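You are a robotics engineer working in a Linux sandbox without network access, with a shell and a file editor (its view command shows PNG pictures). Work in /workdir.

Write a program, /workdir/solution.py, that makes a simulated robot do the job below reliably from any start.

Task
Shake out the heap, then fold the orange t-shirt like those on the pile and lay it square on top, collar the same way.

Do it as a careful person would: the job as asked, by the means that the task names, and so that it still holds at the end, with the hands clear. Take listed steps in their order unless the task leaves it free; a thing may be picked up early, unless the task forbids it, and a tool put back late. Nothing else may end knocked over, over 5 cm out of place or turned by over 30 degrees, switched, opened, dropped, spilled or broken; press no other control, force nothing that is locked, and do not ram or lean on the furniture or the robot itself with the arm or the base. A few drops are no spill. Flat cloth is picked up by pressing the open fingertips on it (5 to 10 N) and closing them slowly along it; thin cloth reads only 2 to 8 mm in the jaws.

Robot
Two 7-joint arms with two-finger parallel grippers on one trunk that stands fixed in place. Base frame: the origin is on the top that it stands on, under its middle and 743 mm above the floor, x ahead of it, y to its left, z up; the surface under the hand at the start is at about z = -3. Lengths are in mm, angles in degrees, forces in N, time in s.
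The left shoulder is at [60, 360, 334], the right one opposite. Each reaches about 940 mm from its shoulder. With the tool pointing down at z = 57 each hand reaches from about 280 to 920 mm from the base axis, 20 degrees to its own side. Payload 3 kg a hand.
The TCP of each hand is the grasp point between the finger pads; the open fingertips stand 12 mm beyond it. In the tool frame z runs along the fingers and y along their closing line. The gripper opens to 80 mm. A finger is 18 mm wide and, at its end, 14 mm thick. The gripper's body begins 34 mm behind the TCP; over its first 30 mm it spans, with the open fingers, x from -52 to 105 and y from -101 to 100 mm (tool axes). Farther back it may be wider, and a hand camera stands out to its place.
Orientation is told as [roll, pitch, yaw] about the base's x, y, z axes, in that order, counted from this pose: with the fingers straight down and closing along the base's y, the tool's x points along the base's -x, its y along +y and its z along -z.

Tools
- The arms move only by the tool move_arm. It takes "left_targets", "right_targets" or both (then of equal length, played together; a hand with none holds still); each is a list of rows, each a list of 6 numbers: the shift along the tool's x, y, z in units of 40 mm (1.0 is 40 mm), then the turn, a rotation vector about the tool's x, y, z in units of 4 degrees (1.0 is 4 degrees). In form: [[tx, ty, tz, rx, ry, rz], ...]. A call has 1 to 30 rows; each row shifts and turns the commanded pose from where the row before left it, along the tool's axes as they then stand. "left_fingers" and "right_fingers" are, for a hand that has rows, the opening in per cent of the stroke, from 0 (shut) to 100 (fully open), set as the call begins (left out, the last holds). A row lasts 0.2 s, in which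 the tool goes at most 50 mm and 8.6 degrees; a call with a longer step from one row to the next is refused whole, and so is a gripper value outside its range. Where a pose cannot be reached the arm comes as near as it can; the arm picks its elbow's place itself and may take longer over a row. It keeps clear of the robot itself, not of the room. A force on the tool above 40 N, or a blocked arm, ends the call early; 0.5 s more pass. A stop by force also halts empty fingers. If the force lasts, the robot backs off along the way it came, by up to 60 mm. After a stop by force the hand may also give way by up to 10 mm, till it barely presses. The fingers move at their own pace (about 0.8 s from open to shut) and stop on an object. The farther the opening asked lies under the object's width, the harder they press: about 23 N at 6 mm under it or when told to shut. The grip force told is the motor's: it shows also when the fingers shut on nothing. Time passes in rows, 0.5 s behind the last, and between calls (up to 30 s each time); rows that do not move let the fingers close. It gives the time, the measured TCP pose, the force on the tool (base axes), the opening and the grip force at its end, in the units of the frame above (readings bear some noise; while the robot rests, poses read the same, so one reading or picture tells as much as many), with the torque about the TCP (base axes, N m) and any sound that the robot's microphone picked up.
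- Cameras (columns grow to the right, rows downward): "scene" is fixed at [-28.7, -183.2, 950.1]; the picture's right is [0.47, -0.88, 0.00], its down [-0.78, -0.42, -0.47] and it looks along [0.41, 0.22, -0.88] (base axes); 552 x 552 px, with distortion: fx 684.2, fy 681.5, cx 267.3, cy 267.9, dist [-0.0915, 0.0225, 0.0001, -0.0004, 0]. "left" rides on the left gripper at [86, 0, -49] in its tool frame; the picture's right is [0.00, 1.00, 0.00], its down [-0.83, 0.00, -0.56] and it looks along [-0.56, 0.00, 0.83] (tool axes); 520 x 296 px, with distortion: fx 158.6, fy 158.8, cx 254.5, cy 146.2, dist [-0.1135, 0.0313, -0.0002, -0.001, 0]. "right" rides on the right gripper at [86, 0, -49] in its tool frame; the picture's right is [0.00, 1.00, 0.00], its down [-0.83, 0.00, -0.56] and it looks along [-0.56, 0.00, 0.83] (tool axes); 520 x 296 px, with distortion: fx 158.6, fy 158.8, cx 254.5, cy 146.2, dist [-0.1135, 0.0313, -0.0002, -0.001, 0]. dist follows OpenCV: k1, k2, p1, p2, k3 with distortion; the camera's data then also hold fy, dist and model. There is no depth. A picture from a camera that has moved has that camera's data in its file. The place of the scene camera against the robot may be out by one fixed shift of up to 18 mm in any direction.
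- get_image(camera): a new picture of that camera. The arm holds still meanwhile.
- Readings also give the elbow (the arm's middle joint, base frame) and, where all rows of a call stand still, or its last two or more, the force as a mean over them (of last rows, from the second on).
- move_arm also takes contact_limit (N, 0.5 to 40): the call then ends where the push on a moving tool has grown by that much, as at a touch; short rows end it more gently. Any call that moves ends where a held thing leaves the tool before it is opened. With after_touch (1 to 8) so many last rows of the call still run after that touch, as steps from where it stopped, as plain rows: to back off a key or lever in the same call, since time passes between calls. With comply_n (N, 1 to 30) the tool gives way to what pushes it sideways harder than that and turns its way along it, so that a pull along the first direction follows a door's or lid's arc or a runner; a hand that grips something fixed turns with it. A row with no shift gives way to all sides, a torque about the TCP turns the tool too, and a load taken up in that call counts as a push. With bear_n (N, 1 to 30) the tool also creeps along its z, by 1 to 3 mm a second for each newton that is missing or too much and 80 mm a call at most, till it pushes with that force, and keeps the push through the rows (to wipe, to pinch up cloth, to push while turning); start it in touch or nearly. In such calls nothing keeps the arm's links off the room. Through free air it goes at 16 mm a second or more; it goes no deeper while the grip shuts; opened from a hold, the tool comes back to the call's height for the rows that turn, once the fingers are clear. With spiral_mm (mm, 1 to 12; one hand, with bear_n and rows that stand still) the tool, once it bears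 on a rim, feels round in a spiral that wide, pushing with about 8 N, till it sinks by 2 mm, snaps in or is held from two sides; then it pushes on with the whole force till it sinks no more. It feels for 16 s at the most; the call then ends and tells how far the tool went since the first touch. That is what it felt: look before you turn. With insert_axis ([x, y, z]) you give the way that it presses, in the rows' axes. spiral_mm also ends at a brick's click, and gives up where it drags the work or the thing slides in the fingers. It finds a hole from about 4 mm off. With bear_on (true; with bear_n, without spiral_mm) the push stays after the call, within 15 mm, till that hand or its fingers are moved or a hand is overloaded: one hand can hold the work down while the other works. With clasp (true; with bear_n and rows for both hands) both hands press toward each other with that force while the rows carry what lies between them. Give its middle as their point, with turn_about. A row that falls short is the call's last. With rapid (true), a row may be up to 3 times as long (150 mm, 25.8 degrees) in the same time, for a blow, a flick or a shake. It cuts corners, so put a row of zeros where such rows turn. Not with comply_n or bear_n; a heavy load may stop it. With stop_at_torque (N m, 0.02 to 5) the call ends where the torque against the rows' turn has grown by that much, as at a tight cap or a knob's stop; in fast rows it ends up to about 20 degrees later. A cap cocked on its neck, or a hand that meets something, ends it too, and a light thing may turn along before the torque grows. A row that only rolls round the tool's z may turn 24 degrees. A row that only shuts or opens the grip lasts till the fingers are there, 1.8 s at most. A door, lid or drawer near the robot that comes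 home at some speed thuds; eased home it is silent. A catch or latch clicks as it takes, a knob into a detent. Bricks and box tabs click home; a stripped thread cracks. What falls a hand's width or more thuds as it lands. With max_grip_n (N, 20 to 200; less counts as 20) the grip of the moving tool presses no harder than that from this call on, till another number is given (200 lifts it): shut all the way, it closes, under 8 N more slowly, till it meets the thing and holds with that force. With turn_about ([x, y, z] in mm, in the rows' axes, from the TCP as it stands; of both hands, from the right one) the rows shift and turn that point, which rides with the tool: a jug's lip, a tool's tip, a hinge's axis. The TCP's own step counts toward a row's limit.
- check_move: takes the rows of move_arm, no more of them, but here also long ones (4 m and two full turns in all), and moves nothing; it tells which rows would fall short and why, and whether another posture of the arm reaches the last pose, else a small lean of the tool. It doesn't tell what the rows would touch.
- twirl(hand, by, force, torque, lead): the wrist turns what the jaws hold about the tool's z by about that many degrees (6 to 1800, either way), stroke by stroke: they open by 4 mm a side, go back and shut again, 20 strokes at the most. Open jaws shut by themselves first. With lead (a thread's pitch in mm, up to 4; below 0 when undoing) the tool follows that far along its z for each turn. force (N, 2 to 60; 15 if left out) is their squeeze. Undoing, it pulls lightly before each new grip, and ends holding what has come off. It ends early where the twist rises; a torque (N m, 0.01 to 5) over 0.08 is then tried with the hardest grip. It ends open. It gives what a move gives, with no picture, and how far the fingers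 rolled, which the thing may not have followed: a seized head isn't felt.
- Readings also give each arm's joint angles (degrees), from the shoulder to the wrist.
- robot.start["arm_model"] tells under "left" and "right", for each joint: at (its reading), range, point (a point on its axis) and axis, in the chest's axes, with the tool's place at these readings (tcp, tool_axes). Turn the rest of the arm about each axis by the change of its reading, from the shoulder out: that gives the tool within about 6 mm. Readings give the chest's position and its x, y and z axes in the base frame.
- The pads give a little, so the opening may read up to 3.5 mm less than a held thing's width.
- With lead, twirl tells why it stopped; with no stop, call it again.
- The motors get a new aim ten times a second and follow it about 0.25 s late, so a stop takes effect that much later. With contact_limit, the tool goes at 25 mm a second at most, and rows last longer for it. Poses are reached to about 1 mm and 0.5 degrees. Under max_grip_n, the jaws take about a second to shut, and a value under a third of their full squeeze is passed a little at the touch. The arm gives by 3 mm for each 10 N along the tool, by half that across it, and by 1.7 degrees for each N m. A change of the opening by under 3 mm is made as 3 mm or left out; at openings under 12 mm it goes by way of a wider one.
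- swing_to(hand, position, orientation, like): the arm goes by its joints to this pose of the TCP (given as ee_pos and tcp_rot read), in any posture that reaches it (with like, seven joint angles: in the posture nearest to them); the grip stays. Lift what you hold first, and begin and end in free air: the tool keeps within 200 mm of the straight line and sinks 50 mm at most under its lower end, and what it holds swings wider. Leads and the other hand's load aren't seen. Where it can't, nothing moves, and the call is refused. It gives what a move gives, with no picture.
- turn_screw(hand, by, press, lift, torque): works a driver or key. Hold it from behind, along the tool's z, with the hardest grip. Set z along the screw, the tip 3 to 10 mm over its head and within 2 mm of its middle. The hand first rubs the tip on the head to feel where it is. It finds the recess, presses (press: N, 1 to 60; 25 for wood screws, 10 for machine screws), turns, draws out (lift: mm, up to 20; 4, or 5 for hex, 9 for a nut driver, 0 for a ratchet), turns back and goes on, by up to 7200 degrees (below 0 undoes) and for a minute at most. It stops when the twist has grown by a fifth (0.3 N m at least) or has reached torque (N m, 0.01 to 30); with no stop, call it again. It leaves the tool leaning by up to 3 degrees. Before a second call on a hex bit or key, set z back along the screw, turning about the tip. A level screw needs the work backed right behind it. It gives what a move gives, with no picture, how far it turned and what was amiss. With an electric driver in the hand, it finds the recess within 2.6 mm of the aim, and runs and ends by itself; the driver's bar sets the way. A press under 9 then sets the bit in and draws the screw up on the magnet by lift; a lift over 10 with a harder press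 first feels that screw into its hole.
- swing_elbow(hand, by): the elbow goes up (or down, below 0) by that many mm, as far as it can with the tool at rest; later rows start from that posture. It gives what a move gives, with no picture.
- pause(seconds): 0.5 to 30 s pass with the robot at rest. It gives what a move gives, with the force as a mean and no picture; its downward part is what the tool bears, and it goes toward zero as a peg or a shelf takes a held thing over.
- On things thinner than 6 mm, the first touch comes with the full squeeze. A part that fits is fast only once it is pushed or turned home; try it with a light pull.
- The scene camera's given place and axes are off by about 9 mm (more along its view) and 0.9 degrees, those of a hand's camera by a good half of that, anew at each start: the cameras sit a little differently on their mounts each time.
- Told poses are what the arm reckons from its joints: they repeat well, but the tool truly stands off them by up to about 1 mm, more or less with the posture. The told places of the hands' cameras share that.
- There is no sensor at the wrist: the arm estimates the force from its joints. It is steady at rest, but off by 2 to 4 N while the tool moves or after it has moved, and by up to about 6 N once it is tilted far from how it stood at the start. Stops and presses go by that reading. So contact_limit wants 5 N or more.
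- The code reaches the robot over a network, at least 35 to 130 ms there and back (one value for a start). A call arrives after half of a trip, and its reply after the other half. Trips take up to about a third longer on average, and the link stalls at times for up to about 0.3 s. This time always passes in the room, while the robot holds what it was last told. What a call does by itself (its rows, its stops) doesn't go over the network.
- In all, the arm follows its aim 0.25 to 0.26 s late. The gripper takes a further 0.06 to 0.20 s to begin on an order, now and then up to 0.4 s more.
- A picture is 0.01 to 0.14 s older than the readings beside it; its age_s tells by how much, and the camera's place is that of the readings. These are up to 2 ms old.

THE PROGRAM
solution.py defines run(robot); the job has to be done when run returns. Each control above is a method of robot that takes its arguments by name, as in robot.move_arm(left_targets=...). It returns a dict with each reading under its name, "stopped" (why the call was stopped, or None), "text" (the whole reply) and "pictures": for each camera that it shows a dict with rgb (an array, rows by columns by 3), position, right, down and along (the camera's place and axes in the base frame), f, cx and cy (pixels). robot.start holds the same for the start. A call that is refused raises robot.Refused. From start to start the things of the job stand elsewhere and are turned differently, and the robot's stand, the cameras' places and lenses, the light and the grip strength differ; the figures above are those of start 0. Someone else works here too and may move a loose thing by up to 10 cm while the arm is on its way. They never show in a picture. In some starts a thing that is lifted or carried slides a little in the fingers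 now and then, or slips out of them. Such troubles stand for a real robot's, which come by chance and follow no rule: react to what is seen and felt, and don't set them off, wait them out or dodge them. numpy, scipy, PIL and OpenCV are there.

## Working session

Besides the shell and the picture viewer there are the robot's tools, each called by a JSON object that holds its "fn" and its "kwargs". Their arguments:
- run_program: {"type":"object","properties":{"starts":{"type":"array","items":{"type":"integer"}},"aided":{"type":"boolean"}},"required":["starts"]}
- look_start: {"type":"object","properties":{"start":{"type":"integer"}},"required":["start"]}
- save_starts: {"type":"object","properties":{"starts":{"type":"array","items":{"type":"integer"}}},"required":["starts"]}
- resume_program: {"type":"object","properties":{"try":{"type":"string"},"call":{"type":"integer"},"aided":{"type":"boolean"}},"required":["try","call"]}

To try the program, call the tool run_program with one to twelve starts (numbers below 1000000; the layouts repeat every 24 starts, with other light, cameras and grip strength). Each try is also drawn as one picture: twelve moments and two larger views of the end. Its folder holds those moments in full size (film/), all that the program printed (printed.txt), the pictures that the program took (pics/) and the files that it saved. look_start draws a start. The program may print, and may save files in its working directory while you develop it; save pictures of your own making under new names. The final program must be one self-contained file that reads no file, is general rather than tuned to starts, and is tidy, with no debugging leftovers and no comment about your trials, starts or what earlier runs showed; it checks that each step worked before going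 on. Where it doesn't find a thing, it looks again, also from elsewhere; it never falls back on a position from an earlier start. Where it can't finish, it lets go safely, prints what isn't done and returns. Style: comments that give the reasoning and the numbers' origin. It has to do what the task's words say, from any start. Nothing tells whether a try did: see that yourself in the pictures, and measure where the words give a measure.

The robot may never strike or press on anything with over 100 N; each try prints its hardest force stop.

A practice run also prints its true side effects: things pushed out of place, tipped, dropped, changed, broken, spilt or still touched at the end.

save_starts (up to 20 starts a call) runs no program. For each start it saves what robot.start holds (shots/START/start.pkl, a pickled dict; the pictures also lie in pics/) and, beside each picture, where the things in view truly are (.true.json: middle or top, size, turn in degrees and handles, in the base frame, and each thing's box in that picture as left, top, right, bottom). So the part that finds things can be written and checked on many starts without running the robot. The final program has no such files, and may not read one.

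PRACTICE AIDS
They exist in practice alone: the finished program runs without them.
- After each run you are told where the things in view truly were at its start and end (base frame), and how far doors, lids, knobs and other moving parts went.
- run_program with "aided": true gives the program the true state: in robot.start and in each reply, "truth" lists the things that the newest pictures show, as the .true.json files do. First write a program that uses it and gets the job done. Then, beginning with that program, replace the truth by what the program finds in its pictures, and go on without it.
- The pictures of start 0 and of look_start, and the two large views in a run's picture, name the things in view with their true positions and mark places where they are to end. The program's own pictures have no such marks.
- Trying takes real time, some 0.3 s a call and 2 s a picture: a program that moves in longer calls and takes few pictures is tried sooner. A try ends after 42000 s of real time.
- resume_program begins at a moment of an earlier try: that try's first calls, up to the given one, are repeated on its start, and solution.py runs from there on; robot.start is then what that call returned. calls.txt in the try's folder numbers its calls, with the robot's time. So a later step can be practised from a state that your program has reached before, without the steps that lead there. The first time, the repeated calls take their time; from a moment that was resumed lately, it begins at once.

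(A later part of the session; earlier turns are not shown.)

```bash
cd /workdir && grep -v "^\[[0-9]*s\] t=\|swing\|eased" runs/045_start396/log.txt | cut -c1-420 | head -50
```

```text
[0s] VARIANT 60
[23s] LOOK 1 ([[191.0, -62.0, -8.0], [156.0, -122.0, -8.0], [41.0, -121.0, -6.0], [105.0, -74.0, -9.0]], [119.0, -79.0, 59.0], 0.17, 94.0)
[25s] PLANS 60 [-31.8 -33.1 -33.3 -33.4 -33.8 -33.8]
[32s] CHECK right hand would fall short: row 2, 3, 4, 5, 6 (row 2: the arm would meet the robot's body; short by 14.0 mm and 16.0 degrees; another posture of the arm reaches the last pose) {'right': [[42.0, -144.0, 14.0, 145.0, 28.0, 4.0], [42.0, -144.0, 55.0, 124.0, 11.0, 37.0], [88.0, -127.0, 328.0, 150.0, 1.0, 14.0], [184.0, -175.0, 478.0, 124.0, 2.0, 7.0], [279.0, -222.0, 567.0, 96.0, 1.0, 2.0], [374.0, -270.0, 5
[35s] READY -32 ['right'] mastR@0=19 jointR@0=25 arms@12=43
[423s] LOOK 2 ([[423.0, -226.0, -3.0], [343.0, -65.0, -8.0], [115.0, 165.0, -1.0], [402.0, -244.0, 5.0]], [332.0, 12.0, -8.0], 0.32, 33.0)
[424s] PLANS 50 [-32.4 -38.8 -39.7 -51.4 -51.5 -52.2]
[438s] CHECK right hand would fall short: row 12, 13, 14, 15, 16, 17, 18 (row 12: the arm would meet the robot's body; short by 74.0 mm and 7.0 degrees; another posture of the arm reaches the last pose) {'right': [[114.0, 159.0, 13.0, 125.0, -1.0, 0.0], [114.0, 159.0, 54.0, 125.0, -0.0, -0.0], [124.0, 163.0, 211.0, 127.0, 4.0, -12.0], [80.0, 92.0, 308.0, 125.0, 28.0, 8.0], [38.0, 20.0, 366.0, 132.0, 35.0, 39.0], [-3.
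[443s] CHECK right hand would fall short: row 14, 15, 16, 17, 18 (row 14: the arm would meet the robot's body; short by 86.0 mm and 12.0 degrees; another posture of the arm reaches the last pose) {'right': [[114.0, 159.0, 13.0, 126.0, -10.0, 0.0], [114.0, 159.0, 54.0, 125.0, -12.0, 6.0], [124.0, 163.0, 211.0, 126.0, -22.0, -5.0], [80.0, 92.0, 308.0, 133.0, 22.0, 17.0], [38.0, 20.0, 366.0, 138.0, 31.0, 43.0], [-3.0, -
[447s] CHECK right hand would fall short: row 13, 14, 15, 16, 17, 18, 19, 20, 21, 22, 23, 24 (row 13: the arm would meet the robot's body; short by 82.0 mm and 8.0 degrees; another posture of the arm reaches the last pose) {'right': [[114.0, 159.0, 13.0, 125.0, -1.0, 0.0], [114.0, 159.0, 54.0, 125.0, -0.0, -0.0], [124.0, 163.0, 211.0, 127.0, 4.0, -12.0], [79.0, 93.0, 308.0, 126.0, 28.0, 9.0], [36.0, 21.0, 366.0, 137.
[453s] CHECK right hand would fall short: row 13, 14, 15, 16, 17, 18, 19, 20, 21 (row 13: the arm would meet the robot's body; short by 87.0 mm and 14.0 degrees; another posture of the arm reaches the last pose) {'right': [[114.0, 159.0, 13.0, 126.0, -11.0, 0.0], [114.0, 159.0, 54.0, 125.0, -12.0, 6.0], [124.0, 163.0, 211.0, 126.0, -23.0, -5.0], [79.0, 93.0, 308.0, 130.0, 24.0, 13.0], [36.0, 21.0, 366.0, 136.0, 28.0,
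[459s] CHECK right hand would fall short: row 12, 13, 14, 15, 16, 17 (row 12: the arm would meet the robot's body; short by 20.0 mm and 2.0 degrees; another posture of the arm reaches the last pose) {'right': [[114.0, 159.0, 13.0, 125.0, -1.0, 0.0], [114.0, 159.0, 54.0, 125.0, -0.0, 0.0], [124.0, 163.0, 211.0, 127.0, 3.0, -12.0], [78.0, 101.0, 308.0, 126.0, 26.0, 8.0], [34.0, 37.0, 366.0, 131.0, 32.0, 38.0], [-10.0, 
[463s] CHECK right hand would fall short: row 13, 14, 15, 16, 17, 18, 19, 20, 21, 22 (row 13: the arm would meet the robot's body; short by 61.0 mm and 8.0 degrees; another posture of the arm reaches the last pose) {'right': [[114.0, 159.0, 13.0, 125.0, -8.0, 0.0], [114.0, 159.0, 54.0, 125.0, -12.0, 6.0], [124.0, 163.0, 211.0, 126.0, -19.0, -4.0], [78.0, 101.0, 308.0, 131.0, 21.0, 12.0], [34.0, 37.0, 366.0, 134.0, 28
[473s] CHECK left hand would fall short: row 6 (row 6: the arm would meet the other arm; short by 26.0 mm and 2.0 degrees; another posture of the arm reaches the last pose) | right hand would fall short: row 6 (row 6: the arm would meet the other arm; short by 20.0 mm and 2.0 degrees; no clear posture reaches the  {'right': [[114.0, 159.0, 13.0, 125.0, -1.0, 0.0], [114.0, 159.0, 54.0, 125.0, -1.0, -1.0], [124.0, 163.
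[482s] CHECK left hand would fall short: row 7 (row 7: the arm would meet the other arm; short by 10.0 mm and 1.0 degrees; no clear posture reaches the last pose from here; it does with the tool turned by [-15.0, 3.0, 0.0] degrees about the base axes) | right hand would fall short: row 7, 20, 21, 22, 23, 24 (row 7 {'left': [[390.0, -240.0, 13.0, -235.0, 1.0, 0.0], [390.0, -240.0, 54.0, -235.0, -0.0, 1.0], [400.0, -23
[508s] CHECK left hand would fall short: row 18, 19, 20, 21, 22, 23, 24, 25 (row 18: the arm would meet the robot's body; short by 9.0 mm and 3.0 degrees; no clear posture reaches the last pose from here) {'right': [[390.0, -240.0, 13.0, -55.0, -0.0, 0.0], [390.0, -240.0, 54.0, -55.0, -0.0, 0.0], [400.0, -236.0, 211.0, -55.0, -0.0, 0.0], [431.0, -236.0, 308.0, -56.0, -0.0, 0.0], [462.0, -236.0, 366.0, -57.0, -0.0, 0.
[510s] PLANS 60 [29.7 27.8 27.8 15.2 13.9 13.4]
[516s] READY 30 ['left'] jointL@12=31 mastL@12=40 nearl@9=45
[889s] LOOK 3 ([[151.0, 72.0, -2.0], [341.0, 324.0, 22.0], [486.0, 428.0, -9.0], [146.0, 87.0, 7.0]], [341.0, 225.0, -8.0], 0.28, 49.0)
[890s] PLANS 50 [-25.1 -34.8 -37.7 -46.6 -47.8 -56.8]
[900s] CHECK right hand would fall short: row 7, 8, 9, 10, 11, 13, 14, 19, 20, 21, 22, 23, 24 (row 7: the arm would meet the robot's body; short by 7.0 mm and 2.0 degrees; another posture of the arm reaches the last pose) {'right': [[156.0, 81.0, 8.0, 225.0, -4.0, 0.0], [156.0, 81.0, 49.0, 225.0, -1.0, -0.0], [151.0, 77.0, 207.0, 225.0, -2.0, 3.0], [62.0, 16.0, 304.0, 205.0, -20.0, 29.0], [-0.0, -32.0, 362.0, 178.0, 
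[904s] CHECK right hand would fall short: row 19, 20, 21, 22, 23, 24, 25 (row 19: the arm would meet the robot's body; short by 84.0 mm and 12.0 degrees; another posture of the arm reaches the last pose) {'right': [[156.0, 81.0, 8.0, 225.0, -11.0, 0.0], [156.0, 81.0, 49.0, 225.0, -9.0, -2.0], [151.0, 77.0, 207.0, 223.0, -8.0, 3.0], [62.0, 16.0, 304.0, 199.0, -26.0, 22.0], [-0.0, -32.0, 362.0, 150.0, -58.0, 15.0], [-3
[907s] CHECK right hand would fall short: row 8, 9, 10, 11, 14, 15, 18, 19, 20, 21, 22 (row 8: the arm would meet the robot's body; short by 29.0 mm and 15.0 degrees; another posture of the arm reaches the last pose) {'right': [[156.0, 81.0, 8.0, 225.0, -4.0, 0.0], [156.0, 81.0, 49.0, 225.0, -2.0, 0.0], [151.0, 77.0, 207.0, 225.0, -3.0, 4.0], [62.0, 16.0, 304.0, 204.0, -19.0, 27.0], [-1.0, -32.0, 362.0, 176.0, -37.0,
[912s] CHECK right hand would fall short: row 18, 19, 20, 21, 22, 23, 24 (row 18: the arm would meet the robot's body; short by 9.0 mm and 2.0 degrees; another posture of the arm reaches the last pose) {'right': [[156.0, 81.0, 8.0, 225.0, -10.0, 0.0], [156.0, 81.0, 49.0, 225.0, -8.0, -2.0], [151.0, 77.0, 207.0, 223.0, -7.0, 2.0], [62.0, 16.0, 304.0, 199.0, -25.0, 23.0], [-1.0, -32.0, 362.0, 150.0, -53.0, 17.0], [-34.
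[917s] CHECK right hand would fall short: row 17, 18, 19, 20, 21, 22, 23 (row 17: the arm would meet the robot's body; short by 50.0 mm and 4.0 degrees; another posture of the arm reaches the last pose) {'right': [[156.0, 81.0, 8.0, 225.0, -4.0, 0.0], [156.0, 81.0, 49.0, 225.0, -2.0, 1.0], [151.0, 77.0, 207.0, 224.0, -5.0, 2.0], [62.0, 17.0, 304.0, 204.0, -10.0, 2.0], [-1.0, -31.0, 362.0, 183.0, -18.0, 1.0], [-37.0, 
[920s] CHECK right hand would fall short: row 17, 18, 19, 20, 21, 22 (row 17: the arm would meet the robot's body; short by 41.0 mm and 8.0 degrees; another posture of the arm reaches the last pose) {'right': [[156.0, 81.0, 8.0, 225.0, -11.0, 0.0], [156.0, 81.0, 49.0, 225.0, -9.0, -2.0], [151.0, 77.0, 207.0, 223.0, -8.0, 2.0], [62.0, 17.0, 304.0, 201.0, -26.0, 26.0], [-1.0, -31.0, 362.0, 155.0, -56.0, 22.0], [-37.0, 
[926s] CHECK left hand would fall short: row 13, 14, 15, 16, 17, 18 (row 13: the arm would meet the robot's body; short by 31.0 mm and 7.0 degrees; no clear posture reaches the last pose from here; it does with the tool turned by [-19.0, 13.0, 19.0] degrees about the base axes) {'left': [[498.0, 423.0, 8.0, -135.0, 0.0, 0.0], [498.0, 423.0, 49.0, -135.0, 0.0, -0.0], [493.0, 419.0, 207.0, -135.0, 0.0, -0.0], [363.0, 3
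[929s] CHECK left hand would fall short: row 14, 15, 16, 17, 18, 19, 20 (row 14: the arm would meet the robot's body; short by 42.0 mm and 12.0 degrees; no clear posture reaches the last pose from here; it does with the tool turned by [0.0, 24.0, 18.0] degrees about the base axes) {'left': [[498.0, 423.0, 8.0, -135.0, 0.0, 0.0], [498.0, 423.0, 49.0, -135.0, 0.0, -0.0], [493.0, 419.0, 207.0, -135.0, 0.0, -0.0], [363.0
[932s] CHECK left hand would fall short: row 13, 14, 15, 16, 17, 18 (row 13: the arm would meet the robot's body; short by 34.0 mm and 8.0 degrees; no clear posture reaches the last pose from here; it does with the tool turned by [-20.0, 14.0, 18.0] degrees about the base axes) {'left': [[498.0, 423.0, 8.0, -135.0, 0.0, 0.0], [498.0, 423.0, 49.0, -135.0, 0.0, -0.0], [493.0, 419.0, 207.0, -135.0, 0.0, -0.0], [364.0, 3
[938s] CHECK left hand would fall short: row 13, 14, 15, 16, 17, 18, 19 (row 13: the arm would meet the robot's body; short by 38.0 mm and 12.0 degrees; no clear posture reaches the last pose from here; it does with the tool turned by [0.0, 25.0, 17.0] degrees about the base axes) {'left': [[498.0, 423.0, 8.0, -135.0, 0.0, 0.0], [498.0, 423.0, 49.0, -135.0, 0.0, -0.0], [493.0, 419.0, 207.0, -135.0, 0.0, -0.0], [364.0
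[941s] CHECK left hand would fall short: row 13, 14, 15, 16, 17, 18, 19, 20, 21, 22, 23, 24 (row 13: the arm would meet the robot's body; short by 36.0 mm and 9.0 degrees; no clear posture reaches the last pose from here; it does with the tool turned by [-9.0, 7.0, 10.0] degrees about the base axes) {'left': [[498.0, 423.0, 8.0, -135.0, 0.0, 0.0], [498.0, 423.0, 49.0, -135.0, 0.0, -0.0], [493.0, 419.0, 207.0, -135.0,
[946s] CHECK left hand would fall short: row 14, 15, 16, 17, 18, 19, 20, 21, 22, 23, 24 (row 14: the arm would meet the robot's body; short by 5.0 mm and 13.0 degrees; no clear posture reaches the last pose from here; it does with the tool turned by [-12.0, -7.0, 6.0] degrees about the base axes) {'left': [[498.0, 423.0, 8.0, -135.0, -0.0, 0.0], [498.0, 423.0, 49.0, -135.0, -0.0, 0.0], [493.0, 419.0, 207.0, -135.0, -
[963s] CHECK left hand would fall short: row 19, 20, 21, 22, 23, 24, 25 (row 19: the arm would meet the robot's body; short by 56.0 mm and 16.0 degrees; no clear posture reaches the last pose from here; it does with the tool turned by [-16.0, -26.0, 0.0] degrees about the base axes) {'right': [[156.0, 81.0, 8.0, 45.0, 4.0, 0.0], [156.0, 81.0, 49.0, 45.0, 1.0, 0.0], [151.0, 77.0, 207.0, 45.0, 0.0, 0.0], [244.0, -26.0,
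[967s] CHECK left hand would fall short: row 17, 18, 19, 20, 21, 22, 23, 24, 25 (row 17: the arm would meet the robot's body; short by 14.0 mm and 6.0 degrees; no clear posture reaches the last pose from here; it does with the tool turned by [4.0, -14.0, -1.0] degrees about the base axes) {'right': [[156.0, 81.0, 8.0, 46.0, 13.0, 0.0], [156.0, 81.0, 49.0, 47.0, 11.0, 4.0], [151.0, 77.0, 207.0, 45.0, 3.0, 1.0], [244.0
[968s] PLANS 60 [34.6 32.7 32.6 25.5 25.5 25.5]
[971s] READY 35 ['left'] jointL@12=31 mastL@12=41 nearl@9=42
[1240s] LOOK 4 ([[497.0, 482.0, -2.0], [307.0, 390.0, 8.0], [175.0, 96.0, -2.0], [536.0, 405.0, 4.0]], [316.0, 311.0, 20.0], 0.38, 39.0)
[1241s] PLANS 50 [-17.1 -26.8 -29.7 -38.  -39.2 -48.2]
[1251s] CHECK right hand would fall short: row 17, 18, 19, 20, 21, 22 (row 17: the arm would meet the robot's body; short by 55.0 mm and 3.0 degrees; another posture of the arm reaches the last pose) {'right': [[174.0, 84.0, 4.0, 231.0, -0.0, 0.0], [174.0, 84.0, 45.0, 231.0, -1.0, 0.0], [188.0, 92.0, 202.0, 230.0, -2.0, 1.0], [84.0, 25.0, 299.0, 209.0, -5.0, 3.0], [8.0, -27.0, 357.0, 187.0, -13.0, -1.0], [-35.0, -73.
[1256s] CHECK right hand would fall short: row 17, 18, 19, 20, 21, 22 (row 17: the arm would meet the robot's body; short by 38.0 mm and 6.0 degrees; another posture of the arm reaches the last pose) {'right': [[174.0, 84.0, 4.0, 231.0, -7.0, 0.0], [174.0, 84.0, 45.0, 231.0, -4.0, -2.0], [188.0, 92.0, 202.0, 231.0, -1.0, -2.0], [84.0, 25.0, 299.0, 206.0, -11.0, -8.0], [8.0, -27.0, 357.0, 164.0, -53.0, 26.0], [-35.0, 
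[1260s] CHECK right hand would fall short: row 17, 18, 19, 20, 21, 22 (row 17: the arm would meet the robot's body; short by 43.0 mm and 2.0 degrees; another posture of the arm reaches the last pose) {'right': [[174.0, 84.0, 4.0, 231.0, -0.0, 0.0], [174.0, 84.0, 45.0, 231.0, -1.0, 0.0], [188.0, 92.0, 202.0, 230.0, -3.0, 0.0], [83.0, 24.0, 299.0, 209.0, -6.0, -0.0], [8.0, -27.0, 357.0, 187.0, -13.0, -3.0], [-34.0, -73
[1266s] CHECK right hand would fall short: row 10, 11, 12, 13, 14, 15, 17, 18, 19, 20, 21, 22, 23, 24, 25 (row 10: the arm would meet the robot's body; short by 23.0 mm and 14.0 degrees; another posture of the arm reaches the last pose) {'right': [[174.0, 84.0, 4.0, 231.0, -7.0, 0.0], [174.0, 84.0, 45.0, 231.0, -4.0, -2.0], [188.0, 92.0, 202.0, 231.0, -1.0, -1.0], [83.0, 24.0, 299.0, 207.0, -8.0, -10.0], [8.0, -27.0,
[1270s] CHECK right hand would fall short: row 16, 17, 18, 19, 20, 21, 22 (row 16: the arm would meet the robot's body; short by 48.0 mm and 3.0 degrees; another posture of the arm reaches the last pose) {'right': [[174.0, 84.0, 4.0, 231.0, -0.0, 0.0], [174.0, 84.0, 45.0, 231.0, -1.0, 0.0], [188.0, 92.0, 202.0, 230.0, -2.0, 0.0], [84.0, 25.0, 299.0, 209.0, -4.0, -0.0], [7.0, -26.0, 357.0, 187.0, -12.0, -3.0], [-37.0,
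[1273s] CHECK right hand would fall short: row 17, 18, 19, 20, 21, 22, 23 (row 17: the arm would meet the robot's body; short by 40.0 mm and 6.0 degrees; another posture of the arm reaches the last pose) {'right': [[174.0, 84.0, 4.0, 231.0, -7.0, 0.0], [174.0, 84.0, 45.0, 231.0, -4.0, -2.0], [188.0, 92.0, 202.0, 230.0, -1.0, -2.0], [84.0, 25.0, 299.0, 206.0, -12.0, -7.0], [7.0, -26.0, 357.0, 161.0, -55.0, 18.0], [-37
[1279s] CHECK left hand would fall short: row 14, 15, 16, 17, 18, 19, 20 (row 14: the arm would meet the robot's body; short by 36.0 mm and 11.0 degrees; no clear posture reaches the last pose from here; it does with the tool turned by [-19.0, 13.0, 19.0] degrees about the base axes) {'left': [[486.0, 465.0, 4.0, -129.0, 0.0, 0.0], [486.0, 465.0, 45.0, -129.0, 0.0, -0.0], [500.0, 473.0, 202.0, -129.0, 0.0, -0.0], [36
[1284s] CHECK left hand would fall short: row 13, 14, 15, 16, 17, 18, 19 (row 13: the arm would meet the robot's body; short by 36.0 mm and 11.0 degrees; no clear posture reaches the last pose from here; it does with the tool turned by [-19.0, 11.0, 21.0] degrees about the base axes) {'left': [[486.0, 465.0, 4.0, -129.0, 0.0, 0.0], [486.0, 465.0, 45.0, -129.0, 0.0, -0.0], [500.0, 473.0, 202.0, -129.0, 0.0, -0.0], [36
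[1289s] CHECK left hand would fall short: row 13, 14, 15, 16, 17, 18 (row 13: the arm would meet the robot's body; short by 32.0 mm and 8.0 degrees; no clear posture reaches the last pose from here; it does with the tool turned by [-19.0, 14.0, 18.0] degrees about the base axes) {'left': [[486.0, 465.0, 4.0, -129.0, 0.0, 0.0], [486.0, 465.0, 45.0, -129.0, 0.0, -0.0], [500.0, 473.0, 202.0, -129.0, 0.0, -0.0], [364.0, 
[1294s] CHECK left hand would fall short: row 12, 13, 14, 15, 16, 17, 18 (row 12: the arm would meet the robot's body; short by 41.0 mm and 12.0 degrees; no clear posture reaches the last pose from here; it does with the tool turned by [0.0, 25.0, 17.0] degrees about the base axes) {'left': [[486.0, 465.0, 4.0, -129.0, 0.0, 0.0], [486.0, 465.0, 45.0, -129.0, 0.0, -0.0], [500.0, 473.0, 202.0, -129.0, 0.0, -0.0], [364.
[1298s] CHECK left hand would fall short: row 12, 13, 14, 15, 16, 17, 18, 19, 20, 21, 22, 23 (row 12: the arm would meet the robot's body; short by 21.0 mm and 4.0 degrees; no clear posture reaches the last pose from here; it does with the tool turned by [-9.0, 7.0, 10.0] degrees about the base axes) {'left': [[486.0, 465.0, 4.0, -129.0, 0.0, 0.0], [486.0, 465.0, 45.0, -129.0, 0.0, -0.0], [500.0, 473.0, 202.0, -129.0
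[1301s] CHECK left hand would fall short: row 12, 13, 14, 15, 16, 17, 18, 19 (row 12: the arm would meet the robot's body; short by 102.0 mm and 18.0 degrees; no clear posture reaches the last pose from here; it does with the tool turned by [-20.0, 8.0, 21.0] degrees about the base axes) {'left': [[486.0, 465.0, 4.0, -129.0, -0.0, 0.0], [486.0, 465.0, 45.0, -129.0, -0.0, 0.0], [500.0, 473.0, 202.0, -129.0, -0.0, 0.0]
```

```bash
cd /workdir && cat dev/show.py | head -50; ls runs/045_start396 | head -30; grep -m3 "CHECK" runs/045_start396/log.txt | tail -2 | cut -c150-1900 | sed 's/\.0//g'
```

```text
# show.py out cols size dir[:looks]... : top-down maps of saved looks with mask, fit and truth
import sys,pickle,glob,os; sys.path.insert(0,'/workdir/dev')
from sol import *
from tile import tile
def loadlook(f):
    d=pickle.load(open(f,'rb')); V=[]
    for p,c in d['views']:
        cam=HandCamera.__new__(HandCamera); cam.__dict__.update(c); V.append(View(p,cam))
    d['V']=V; d['table']=Frame(*d['table']); d['pile']=Frame(*d['pile']); return d
def rgbmap(v,xy,z):
    o=[]
    for k in range(3):
        l=np.float32(v.picture['rgb'][...,k]); l[v.camera.blind]=np.nan; v.layers['t']=l; o.append(v.on_plane('t',xy,z))
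    return np.stack(o,-1)
def topdown(d,g,z=None):
    V=sorted(d['V'],key=lambda v:norm(v.position[:2]-g.xy.mean((0,1))))
    im=None
    for v in V:
        m=rgbmap(v,g.xy,d['z']+4 if z is None else z); im=m if im is None else np.where(np.isnan(im),m,im)
    return np.ascontiguousarray(np.nan_to_num(im).astype(np.uint8)[...,::-1])
def draw(f,size=300,fit=True,reach=400):
    d=loadlook(f); c=find_cloth(d['V'],d['table'],d['z'],d['pile'])
    g=Grid(c.middle if c else (400,0),reach,2*reach/size); im=topdown(d,g); txt=''
    def pl(p,col): cv2.polylines(im,[np.int32(g.index(p)[:,::-1]*16)],True,col,1,cv2.LINE_AA,4)
    if c and fit:
        for p in c.edge[::2]: cv2.circle(im,tuple(np.int32(g.index(p)[::-1].round()).tolist()),0,(0,0,0),-1)
        if c.area>80000:
            lie=fit_lie(c); pl(lie.place(FLAT.edge),(255,255,0)); txt=' m%.0f'%lie.misfit(c)
        txt+=' a%.0f p%d'%(c.area/1000,c.shows_print())
    t=d['truth'].get('shirt')
    if t:
        for p,col in zip(t['own_corners']+[t['neck']],[(255,0,0),(255,0,0),(0,255,0),(0,255,0),(255,0,255)]): cv2.circle(im,tuple(np.int32(g.index(p[:2])[::-1].round()).tolist()),2,col,-1)
    return im[::-1,::-1],f.split('start')[-1].replace('/look',':')[:-4]+txt
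if __name__=='__main__':
    fs=[]
    for a in sys.argv[4:]:
        dd,_,ks=a.partition(':'); al=sorted(glob.glob(dd+'/look*.pkl'))
        fs+=eval('al[%s]'%ks) if ':' in ks else [al[int(k)-(int(k)>0)] for k in ks.split(',')] if ks else al
    r=[draw(f,int(sys.argv[3]),not os.environ.get('NOFIT'),int(os.environ.get('REACH',400))) for f in fs]
    tile([x[0] for x in r],int(sys.argv[2]),sys.argv[1],[x[1] for x in r])
calls.txt
film
film.png
log.txt
look01.pkl
look02.pkl
look03.pkl
look04.pkl
look05.pkl
look06.pkl
look07.pkl
look08.pkl
look09.pkl
pics
printed.txt
solution.py
es; another posture of the arm reaches the last pose) {'right': [[114, 159, 13, 125, -1, 0], [114, 159, 54, 125, -0, -0], [124, 163, 211, 127, 4, -12], [80, 92, 308, 125, 28, 8], [38, 20, 366, 132, 35, 39], [-3, -54, 386, 157, 24, 73], [-42, -129, 386, 154, 17, 75], [-67, -112, 386, 144, 7, 74], [-67, -112, 334, 129, -2, 63], [33, 38, 178, 141, -6, 37], [104, 142, 68, 147, 1, 2], [134, 187, 22, 146, 0, 0], [153, 216, 22, 146, 0, 0]], 'left': [[390, -240, 13, -235, 1, 0], [390, -240, 54, -235, -0, 1], [400, -236, 211, -238, -11, 12], [392, -279, 308, -230, 20, 16], [383, -320, 366, -224, 6, 3], [373, -360, 386, -225, 13, 15], [361, -399, 386, -223, 21, 21], [386, -416, 386, -218, 31, 32], [386, -416, 334, -217, 29, 20], [486, -266, 178, -214, -1, 2], [556, -161, 68, -214, -0, -0], [586, -117, 22, -214, -0, -0], [606, -87, 22, -214, -0, -0]]}
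ther posture of the arm reaches the last pose) {'right': [[114, 159, 13, 126, -10, 0], [114, 159, 54, 125, -12, 6], [124, 163, 211, 126, -22, -5], [80, 92, 308, 133, 22, 17], [38, 20, 366, 138, 31, 43], [-3, -54, 386, 162, 20, 73], [-42, -129, 386, 152, 12, 73], [-67, -112, 386, 145, 7, 76], [-67, -112, 334, 142, 3, 68], [33, 38, 178, 144, -12, 38], [104, 142, 68, 144, -9, 9], [134, 187, 22, 140, -7, 0], [153, 216, 22, 146, -8, -3]], 'left': [[390, -240, 13, -235, 7, 0], [390, -240, 54, -235, -3, 9], [400, -236, 211, -236, -3, 14], [392, -279, 308, -233, 4, 21], [383, -320, 366, -225, 4, 7], [373, -360, 386, -225, 14, 16], [361, -399, 386, -225, 21, 27], [386, -416, 386, -218, 30, 33], [386, -416, 334, -220, 25, 26], [486, -266, 178, -216, 4, 11], [556, -161, 68, -214, 2, 1], [586, -117, 22, -214, 0, 0], [606, -87, 22, -214, 0, 0]]}
```

View /workdir/runs/045_start396/film.png

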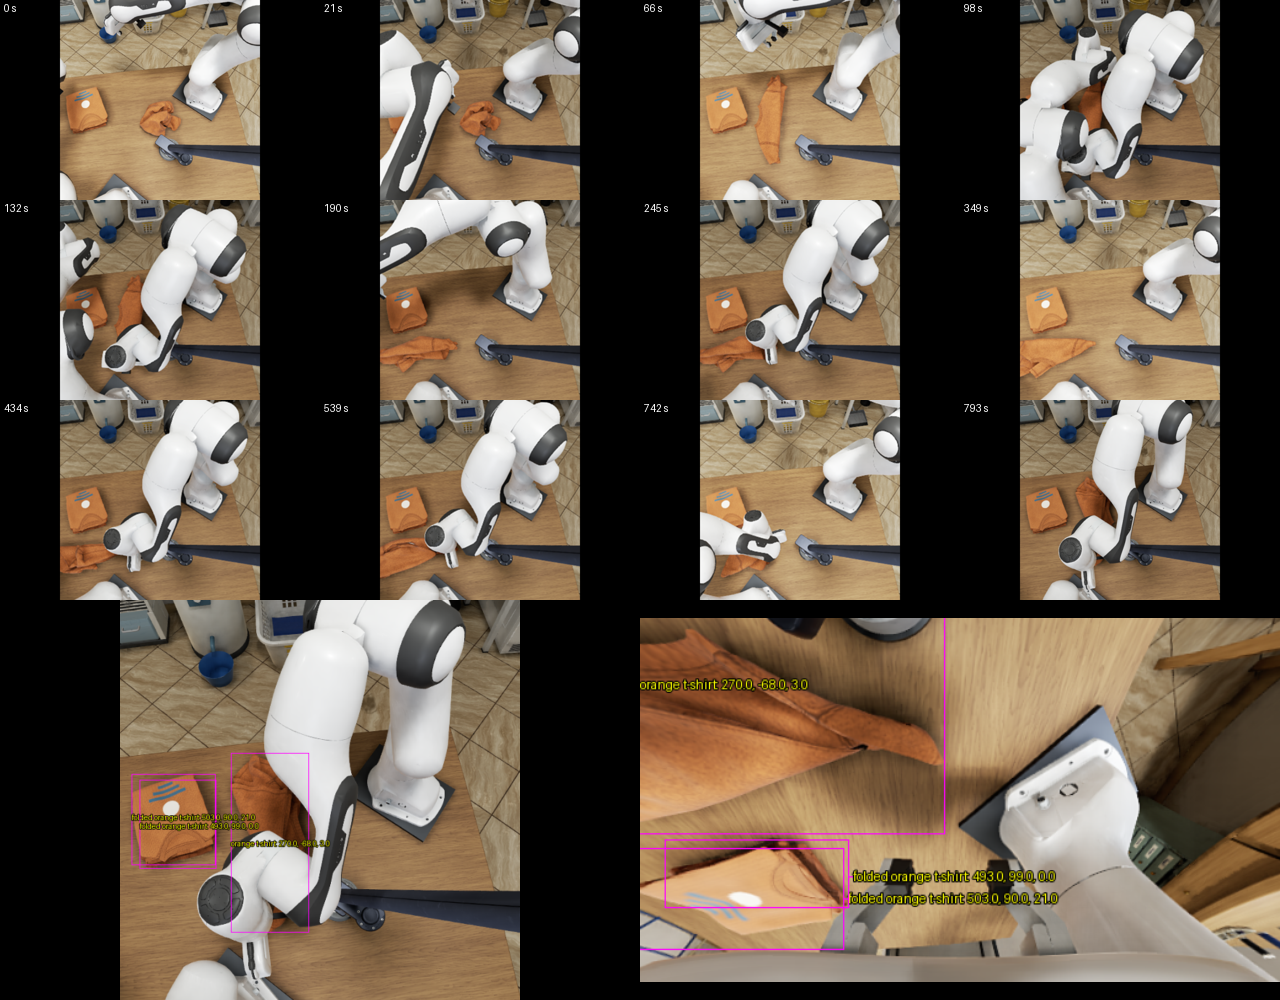

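```bash
cd /workdir && cat dev/sim.py dev/simhook.py | head -150; wc dev/fake.py
```

```text
# offline: kinematic robot + idealised cloth, to test the planners on all layouts
import sys,os,time,pickle; sys.path.insert(0,'/workdir/dev')
from fake import Fake
import numpy as np
def go(n):
    os.makedirs(f'/tmp/f_start{n}',exist_ok=True); os.chdir(f'/tmp/f_start{n}')
    src=open('/workdir/dev/sol.py').read()+open('/workdir/dev/hook.py').read()+open('/workdir/dev/simhook.py').read()
    open('s.py','w').write(src); g={}; exec(compile(src,f'/tmp/f_start{n}/s.py','exec'),g); t=time.time(); g['run'](Fake(int(n)%24))
    return '%s %ds '%(n,time.time()-t)+' '.join(g['OUT'])
if __name__=='__main__':
    from multiprocessing import Pool
    for r in Pool(2).imap(go,sys.argv[1:]): print(r)

TR=[]; OUT=[]; ST={}; RNG=np.random.default_rng(startno())
def print(*a): OUT.append('<'+' '.join(map(str,a)).split(':')[-1][:30]+'>') if 'is folded and lies' not in a[0] else 0
_log=log
def log(*a):
    _log(*a)
    if a[0]=='READY': OUT.append(traceback.extract_stack()[-4].name[:2]+str(a[1]))
def dump(s): pass
def _survey(self):
    to,ta,po,pa=pickle.load(open('/workdir/dev/lay.pkl','rb'))[startno()%24]
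    self.table=Frame(to,ta); self.room=Room(self.table,Frame(po,pa)); self.last_seen=np.array([300.,0]); self.cameras={h:None for h in HANDS}
    import json; c=json.load(open(f'/workdir/shots/{startno()%24}/pics/000_scene.true.json'))['things'][0]['centre'][:2]
    ST.update(pts=c+Grid((0,0),90,3).xy.reshape(-1,2),front=False)
Job.survey=_survey; View=lambda *a:None; Job.check_pile=lambda *a:None
find_print=lambda v,z,g,r:g.moved(RNG.normal(size=2)*3,RNG.normal())
def _lk(self,spot,closely=False):
    self.view_closely(spot) if closely else self.view_widely(spot)
    g=Grid(self.table.origin,760,3); m=np.zeros(g.shape,bool); m[tuple(np.int32(g.index(ST['pts']).round()).T)]=1; m=~opened(~m,3)
    ot=depth_in_box(self.table.to_local(g.xy),TABLE_SIZE); m&=ot>-5; c=Cloth(g,m,m*1.,ot); c.shows_print=lambda:ST['front']; TR.append(('c',c.edge)); pickle.dump(TR,open('tr.pkl','wb')); return c
Job.look=_lk
def pts(shape): return shape.grid.xy[shape.depth_map>0]
_see=Job.see
def _see2(self,shape,guess): ST.update(pts=guess.to_base(pts(shape)),front=False); return _see(self,shape,guess)
Job.see=_see2
_sl=Job.shake_and_lay
def _sl2(self,ways,opening):
    _sl(self,ways,opening); W=list(ways.values()); m=np.mean(W,0); f=Frame(m[-2,:2],angle_of(m[-1,:2]-m[-2,:2])); OUT[-1]={60:'T',50:'E',40:'G'}[opening]+OUT[-1][2:]
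    if opening==60:
        s=Shape(np.array([[15,10],[-380,90],[-530,RNG.uniform(-60,60)],[-400,-90],[15,-10.]])); ST.update(pts=f.to_base(pts(s)),front=False); return
    if opening==50:
        a,b=np.array([[345,-250],[345,250.]]) if RNG.random()<.25 else np.array([[10,167],[350,-250.]])[::RNG.choice([1,-1])]
        if (FLAT.middle-a)@heading(angle_of(a-b)-90)>0: a,b=a*MIRROR,b*MIRROR
        ST['front']=RNG.random()<.5
    else:
        W.sort(key=lambda w:-f.to_local(w[-2,:2])[1]); P=pts(FLAT); P=P[(FLAT.depth(P)<24)&((abs(P[:,1])>120)&(abs(P[:,0]-180)>130))]
        a,b=(P[norm(ST['lie'].place(P)-w[0,:2]).argmin()] for w in W)
        if (FLAT.middle-a)@heading(angle_of(a-b)-90)>0: a,b=a*MIRROR,b*MIRROR; ST['front']=not ST['front']
        OUT[-1]+='hds'[int(a[0]>200)+int(b[0]>200)]
    t=angle_of(a-b)-90; t=t if opening==50 or OUT[-1][-1]!='d' else 95*np.sign(wrap(t)); fr=f.moved(*Frame((a+b)/2,t).offset_of(Frame((0,0),0)))
    ST['lie']=Lie([*fr.to_base(FLAT.middle),fr.angle,t,(a-FLAT.middle)@heading(t) if opening==50 else 999]); ST['pts']=ST['lie'].place(pts(FLAT))
Job.shake_and_lay=_sl2

_gr=Job.get_ready
def get_ready(self,*a,**k):
    w=_gr(self,*a,**k)
    if w: TR.append(('w',w))
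    return w
Job.get_ready=get_ready
def _insp(self,spot):
    spot=spot.origin; self.scan(spot); g=ST['guess'].moved(RNG.normal(size=2)*3,RNG.normal()); ST['k']=ST.get('k',0)+(misplacement(g,self.room.pile)<45)
    G=Grid(spot,260,2.5); o=PACKET.outline.copy(); o[0]+=(10,15) if ST['k']==1 else 0; o[3]+=(10,-12) if 0<ST['k']<3 else 0
    m=G.fill(g.to_base(o)); return Cloth(G,m,m*1.,m+99.),g,{'x':-1}
Job.inspect=_insp
def _keep(f):
    def g(*a,**k):
        r=f(*a,**k)
        if r: ST['guess']=r
        return r
    return g
for n in ('fold_up','bring_nearer','pull'): setattr(Job,n,_keep(getattr(Job,n)))
_carry=Job.carry
def _carry2(self,packet,ls):
    TR.append(('p',packet.place)); pickle.dump(TR,open('tr.pkl','wb')); return _carry(self,packet,ls)
Job.carry=_carry2
find_print=lambda v,z,g:g.moved(RNG.normal(size=2)*2,RNG.normal()/2)
  39  146 2370 dev/fake.py
```

```bash
cd /workdir && cat > dev/t50.py <<'EOF'
# t50.py look.pkl... : map of the room with the by-ends plans
import sys,pickle; sys.path.insert(0,'/workdir/dev')
import sol; from sol import *
from show import loadlook
from tile import tile
sol.log=lambda *a:None
exec(open('/workdir/dev/hook.py').read().split("def why")[1].join(['def why','']),vars(sol))
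np.set_printoptions(precision=0,suppress=True,linewidth=200)
ims=[];labs=[]
for f in sys.argv[1:]:
    d=loadlook(f); c=find_cloth(d['V'],d['table'],d['z'],d['pile']); room=Room(d['table'],d['pile'])
    g=Grid((300,0),750,3); im=np.full(g.shape+(3,),255,np.uint8)
    def pl(p,col,cl=True): cv2.polylines(im,[np.int32(g.index(p)[:,::-1]*16)],cl,col,1,cv2.LINE_AA,4)
    pl(d['table'].to_base(box(-TABLE_SIZE[0]/2,TABLE_SIZE[0]/2,-TABLE_SIZE[1]/2,TABLE_SIZE[1]/2)),(0,0,0)); pl(d['pile'].to_base(PILE_OUTLINE),(0,128,255)); pl(c.edge,(0,0,255))
    for p in ROBOT_FEET: pl(p,(90,90,90))
    P=ranked(plans_by_ends(room,c),-999)
    for s,w in P[:5]:
        e=eased(room,lambda _:(w,[]))
        print(round(s),round(e[0]),sol.why(room,w),'|',sol.why(room,e[1]),{h:(v[7,:2],v[-2,:2]) for h,v in w.items()})
    for (s,w),col in zip(P[:2],((255,0,0),(0,160,0))):
        for v in w.values(): pl(v[:,:2],col,False)
    fr,m=room.places(FLAT.outline,lambda p:side_fold_merits(room,p).max(0)); k=m.argmax(); pl(in_places(FLAT.outline,fr[k]),(200,0,200)); print('flat',m.max(),fr[k])
    ims.append(np.ascontiguousarray(im[::-1,::-1])); labs.append(f[-20:])
tile(ims,min(3,len(ims)),'/workdir/view/a.jpg',labs)
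EOF
ls -d runs/*start36* runs/*start12; OMP_NUM_THREADS=1 python3 dev/t50.py runs/045_start396/look02.pkl runs/045_start396/look04.pkl
```

```text
runs/007_start12
runs/008_start12
runs/034_start12
runs/038_start36
runs/043_start360
runs/043_start361
runs/043_start369
-32 -42 arms@3=-70 mastR@9=-14 farl@4=27 | arms@4=-6 mastR@5=0 farl@4=35 {'right': (array([ -67., -112.]), array([134., 187.])), 'left': (array([ 386., -416.]), array([ 586., -117.]))}
-39 -42 arms@3=-68 mastR@9=-17 farl@4=27 | arms@4=-6 mastR@5=1 farl@4=33 {'right': (array([ -71., -111.]), array([126., 191.])), 'left': (array([ 386., -408.]), array([ 582., -106.]))}
-40 -64 arms@3=-67 mastR@9=-30 farl@4=26 | mastR@8=-23 arms@4=-5 farl@5=22 {'right': (array([-76., -74.]), array([148., 207.])), 'left': (array([ 350., -414.]), array([ 574., -133.]))}
-51 -106 arms@10=-81 mastR@6=-31 mastL@6=12 | arms@5=-25 mastL@8=-12 jointL@10=12 {'right': (array([-68., 250.]), array([292., 262.])), 'left': (array([ -50., -295.]), array([ 310., -283.]))}
-51 -101 arms@6=-81 mastR@6=-23 mastL@6=6 | arms@9=-24 mastR@8=7 jointL@10=10 {'right': (array([-72., 261.]), array([287., 284.])), 'left': (array([ -37., -283.]), array([ 322., -260.]))}
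flat -6.420259230142589 [150.   3. 309.]
-17 -16 mastR@9=-14 arms@12=18 piler@0=25 | nearr@8=14 jointR@8=14 arms@6=15 {'right': (array([ -67., -112.]), array([134., 187.])), 'left': (array([ 386., -416.]), array([ 586., -117.]))}
-27 -13 mastR@9=-11 piler@0=25 arms@12=26 | mastR@5=15 arms@6=15 nearr@8=15 {'right': (array([ -64., -112.]), array([142., 183.])), 'left': (array([ 382., -424.]), array([ 589., -129.]))}
-30 -19 mastR@9=-17 arms@12=11 piler@0=25 | mastR@9=15 arms@6=15 nearr@8=15 {'right': (array([ -71., -111.]), array([126., 191.])), 'left': (array([ 386., -408.]), array([ 582., -106.]))}
-38 -33 jointL@12=-37 mastL@6=-23 nearl@12=-18 | mastL@9=4 jointL@12=14 nearl@9=18 {'left': (array([ -67., -112.]), array([134., 187.])), 'right': (array([ 386., -416.]), array([ 586., -117.]))}
-39 -32 jointL@12=-28 mastL@6=-23 nearl@12=-10 | mastL@9=3 jointL@12=15 nearl@9=15 {'left': (array([ -64., -112.]), array([142., 183.])), 'right': (array([ 382., -424.]), array([ 589., -129.]))}
flat -6.420259230142589 [150.   3. 309.]
```

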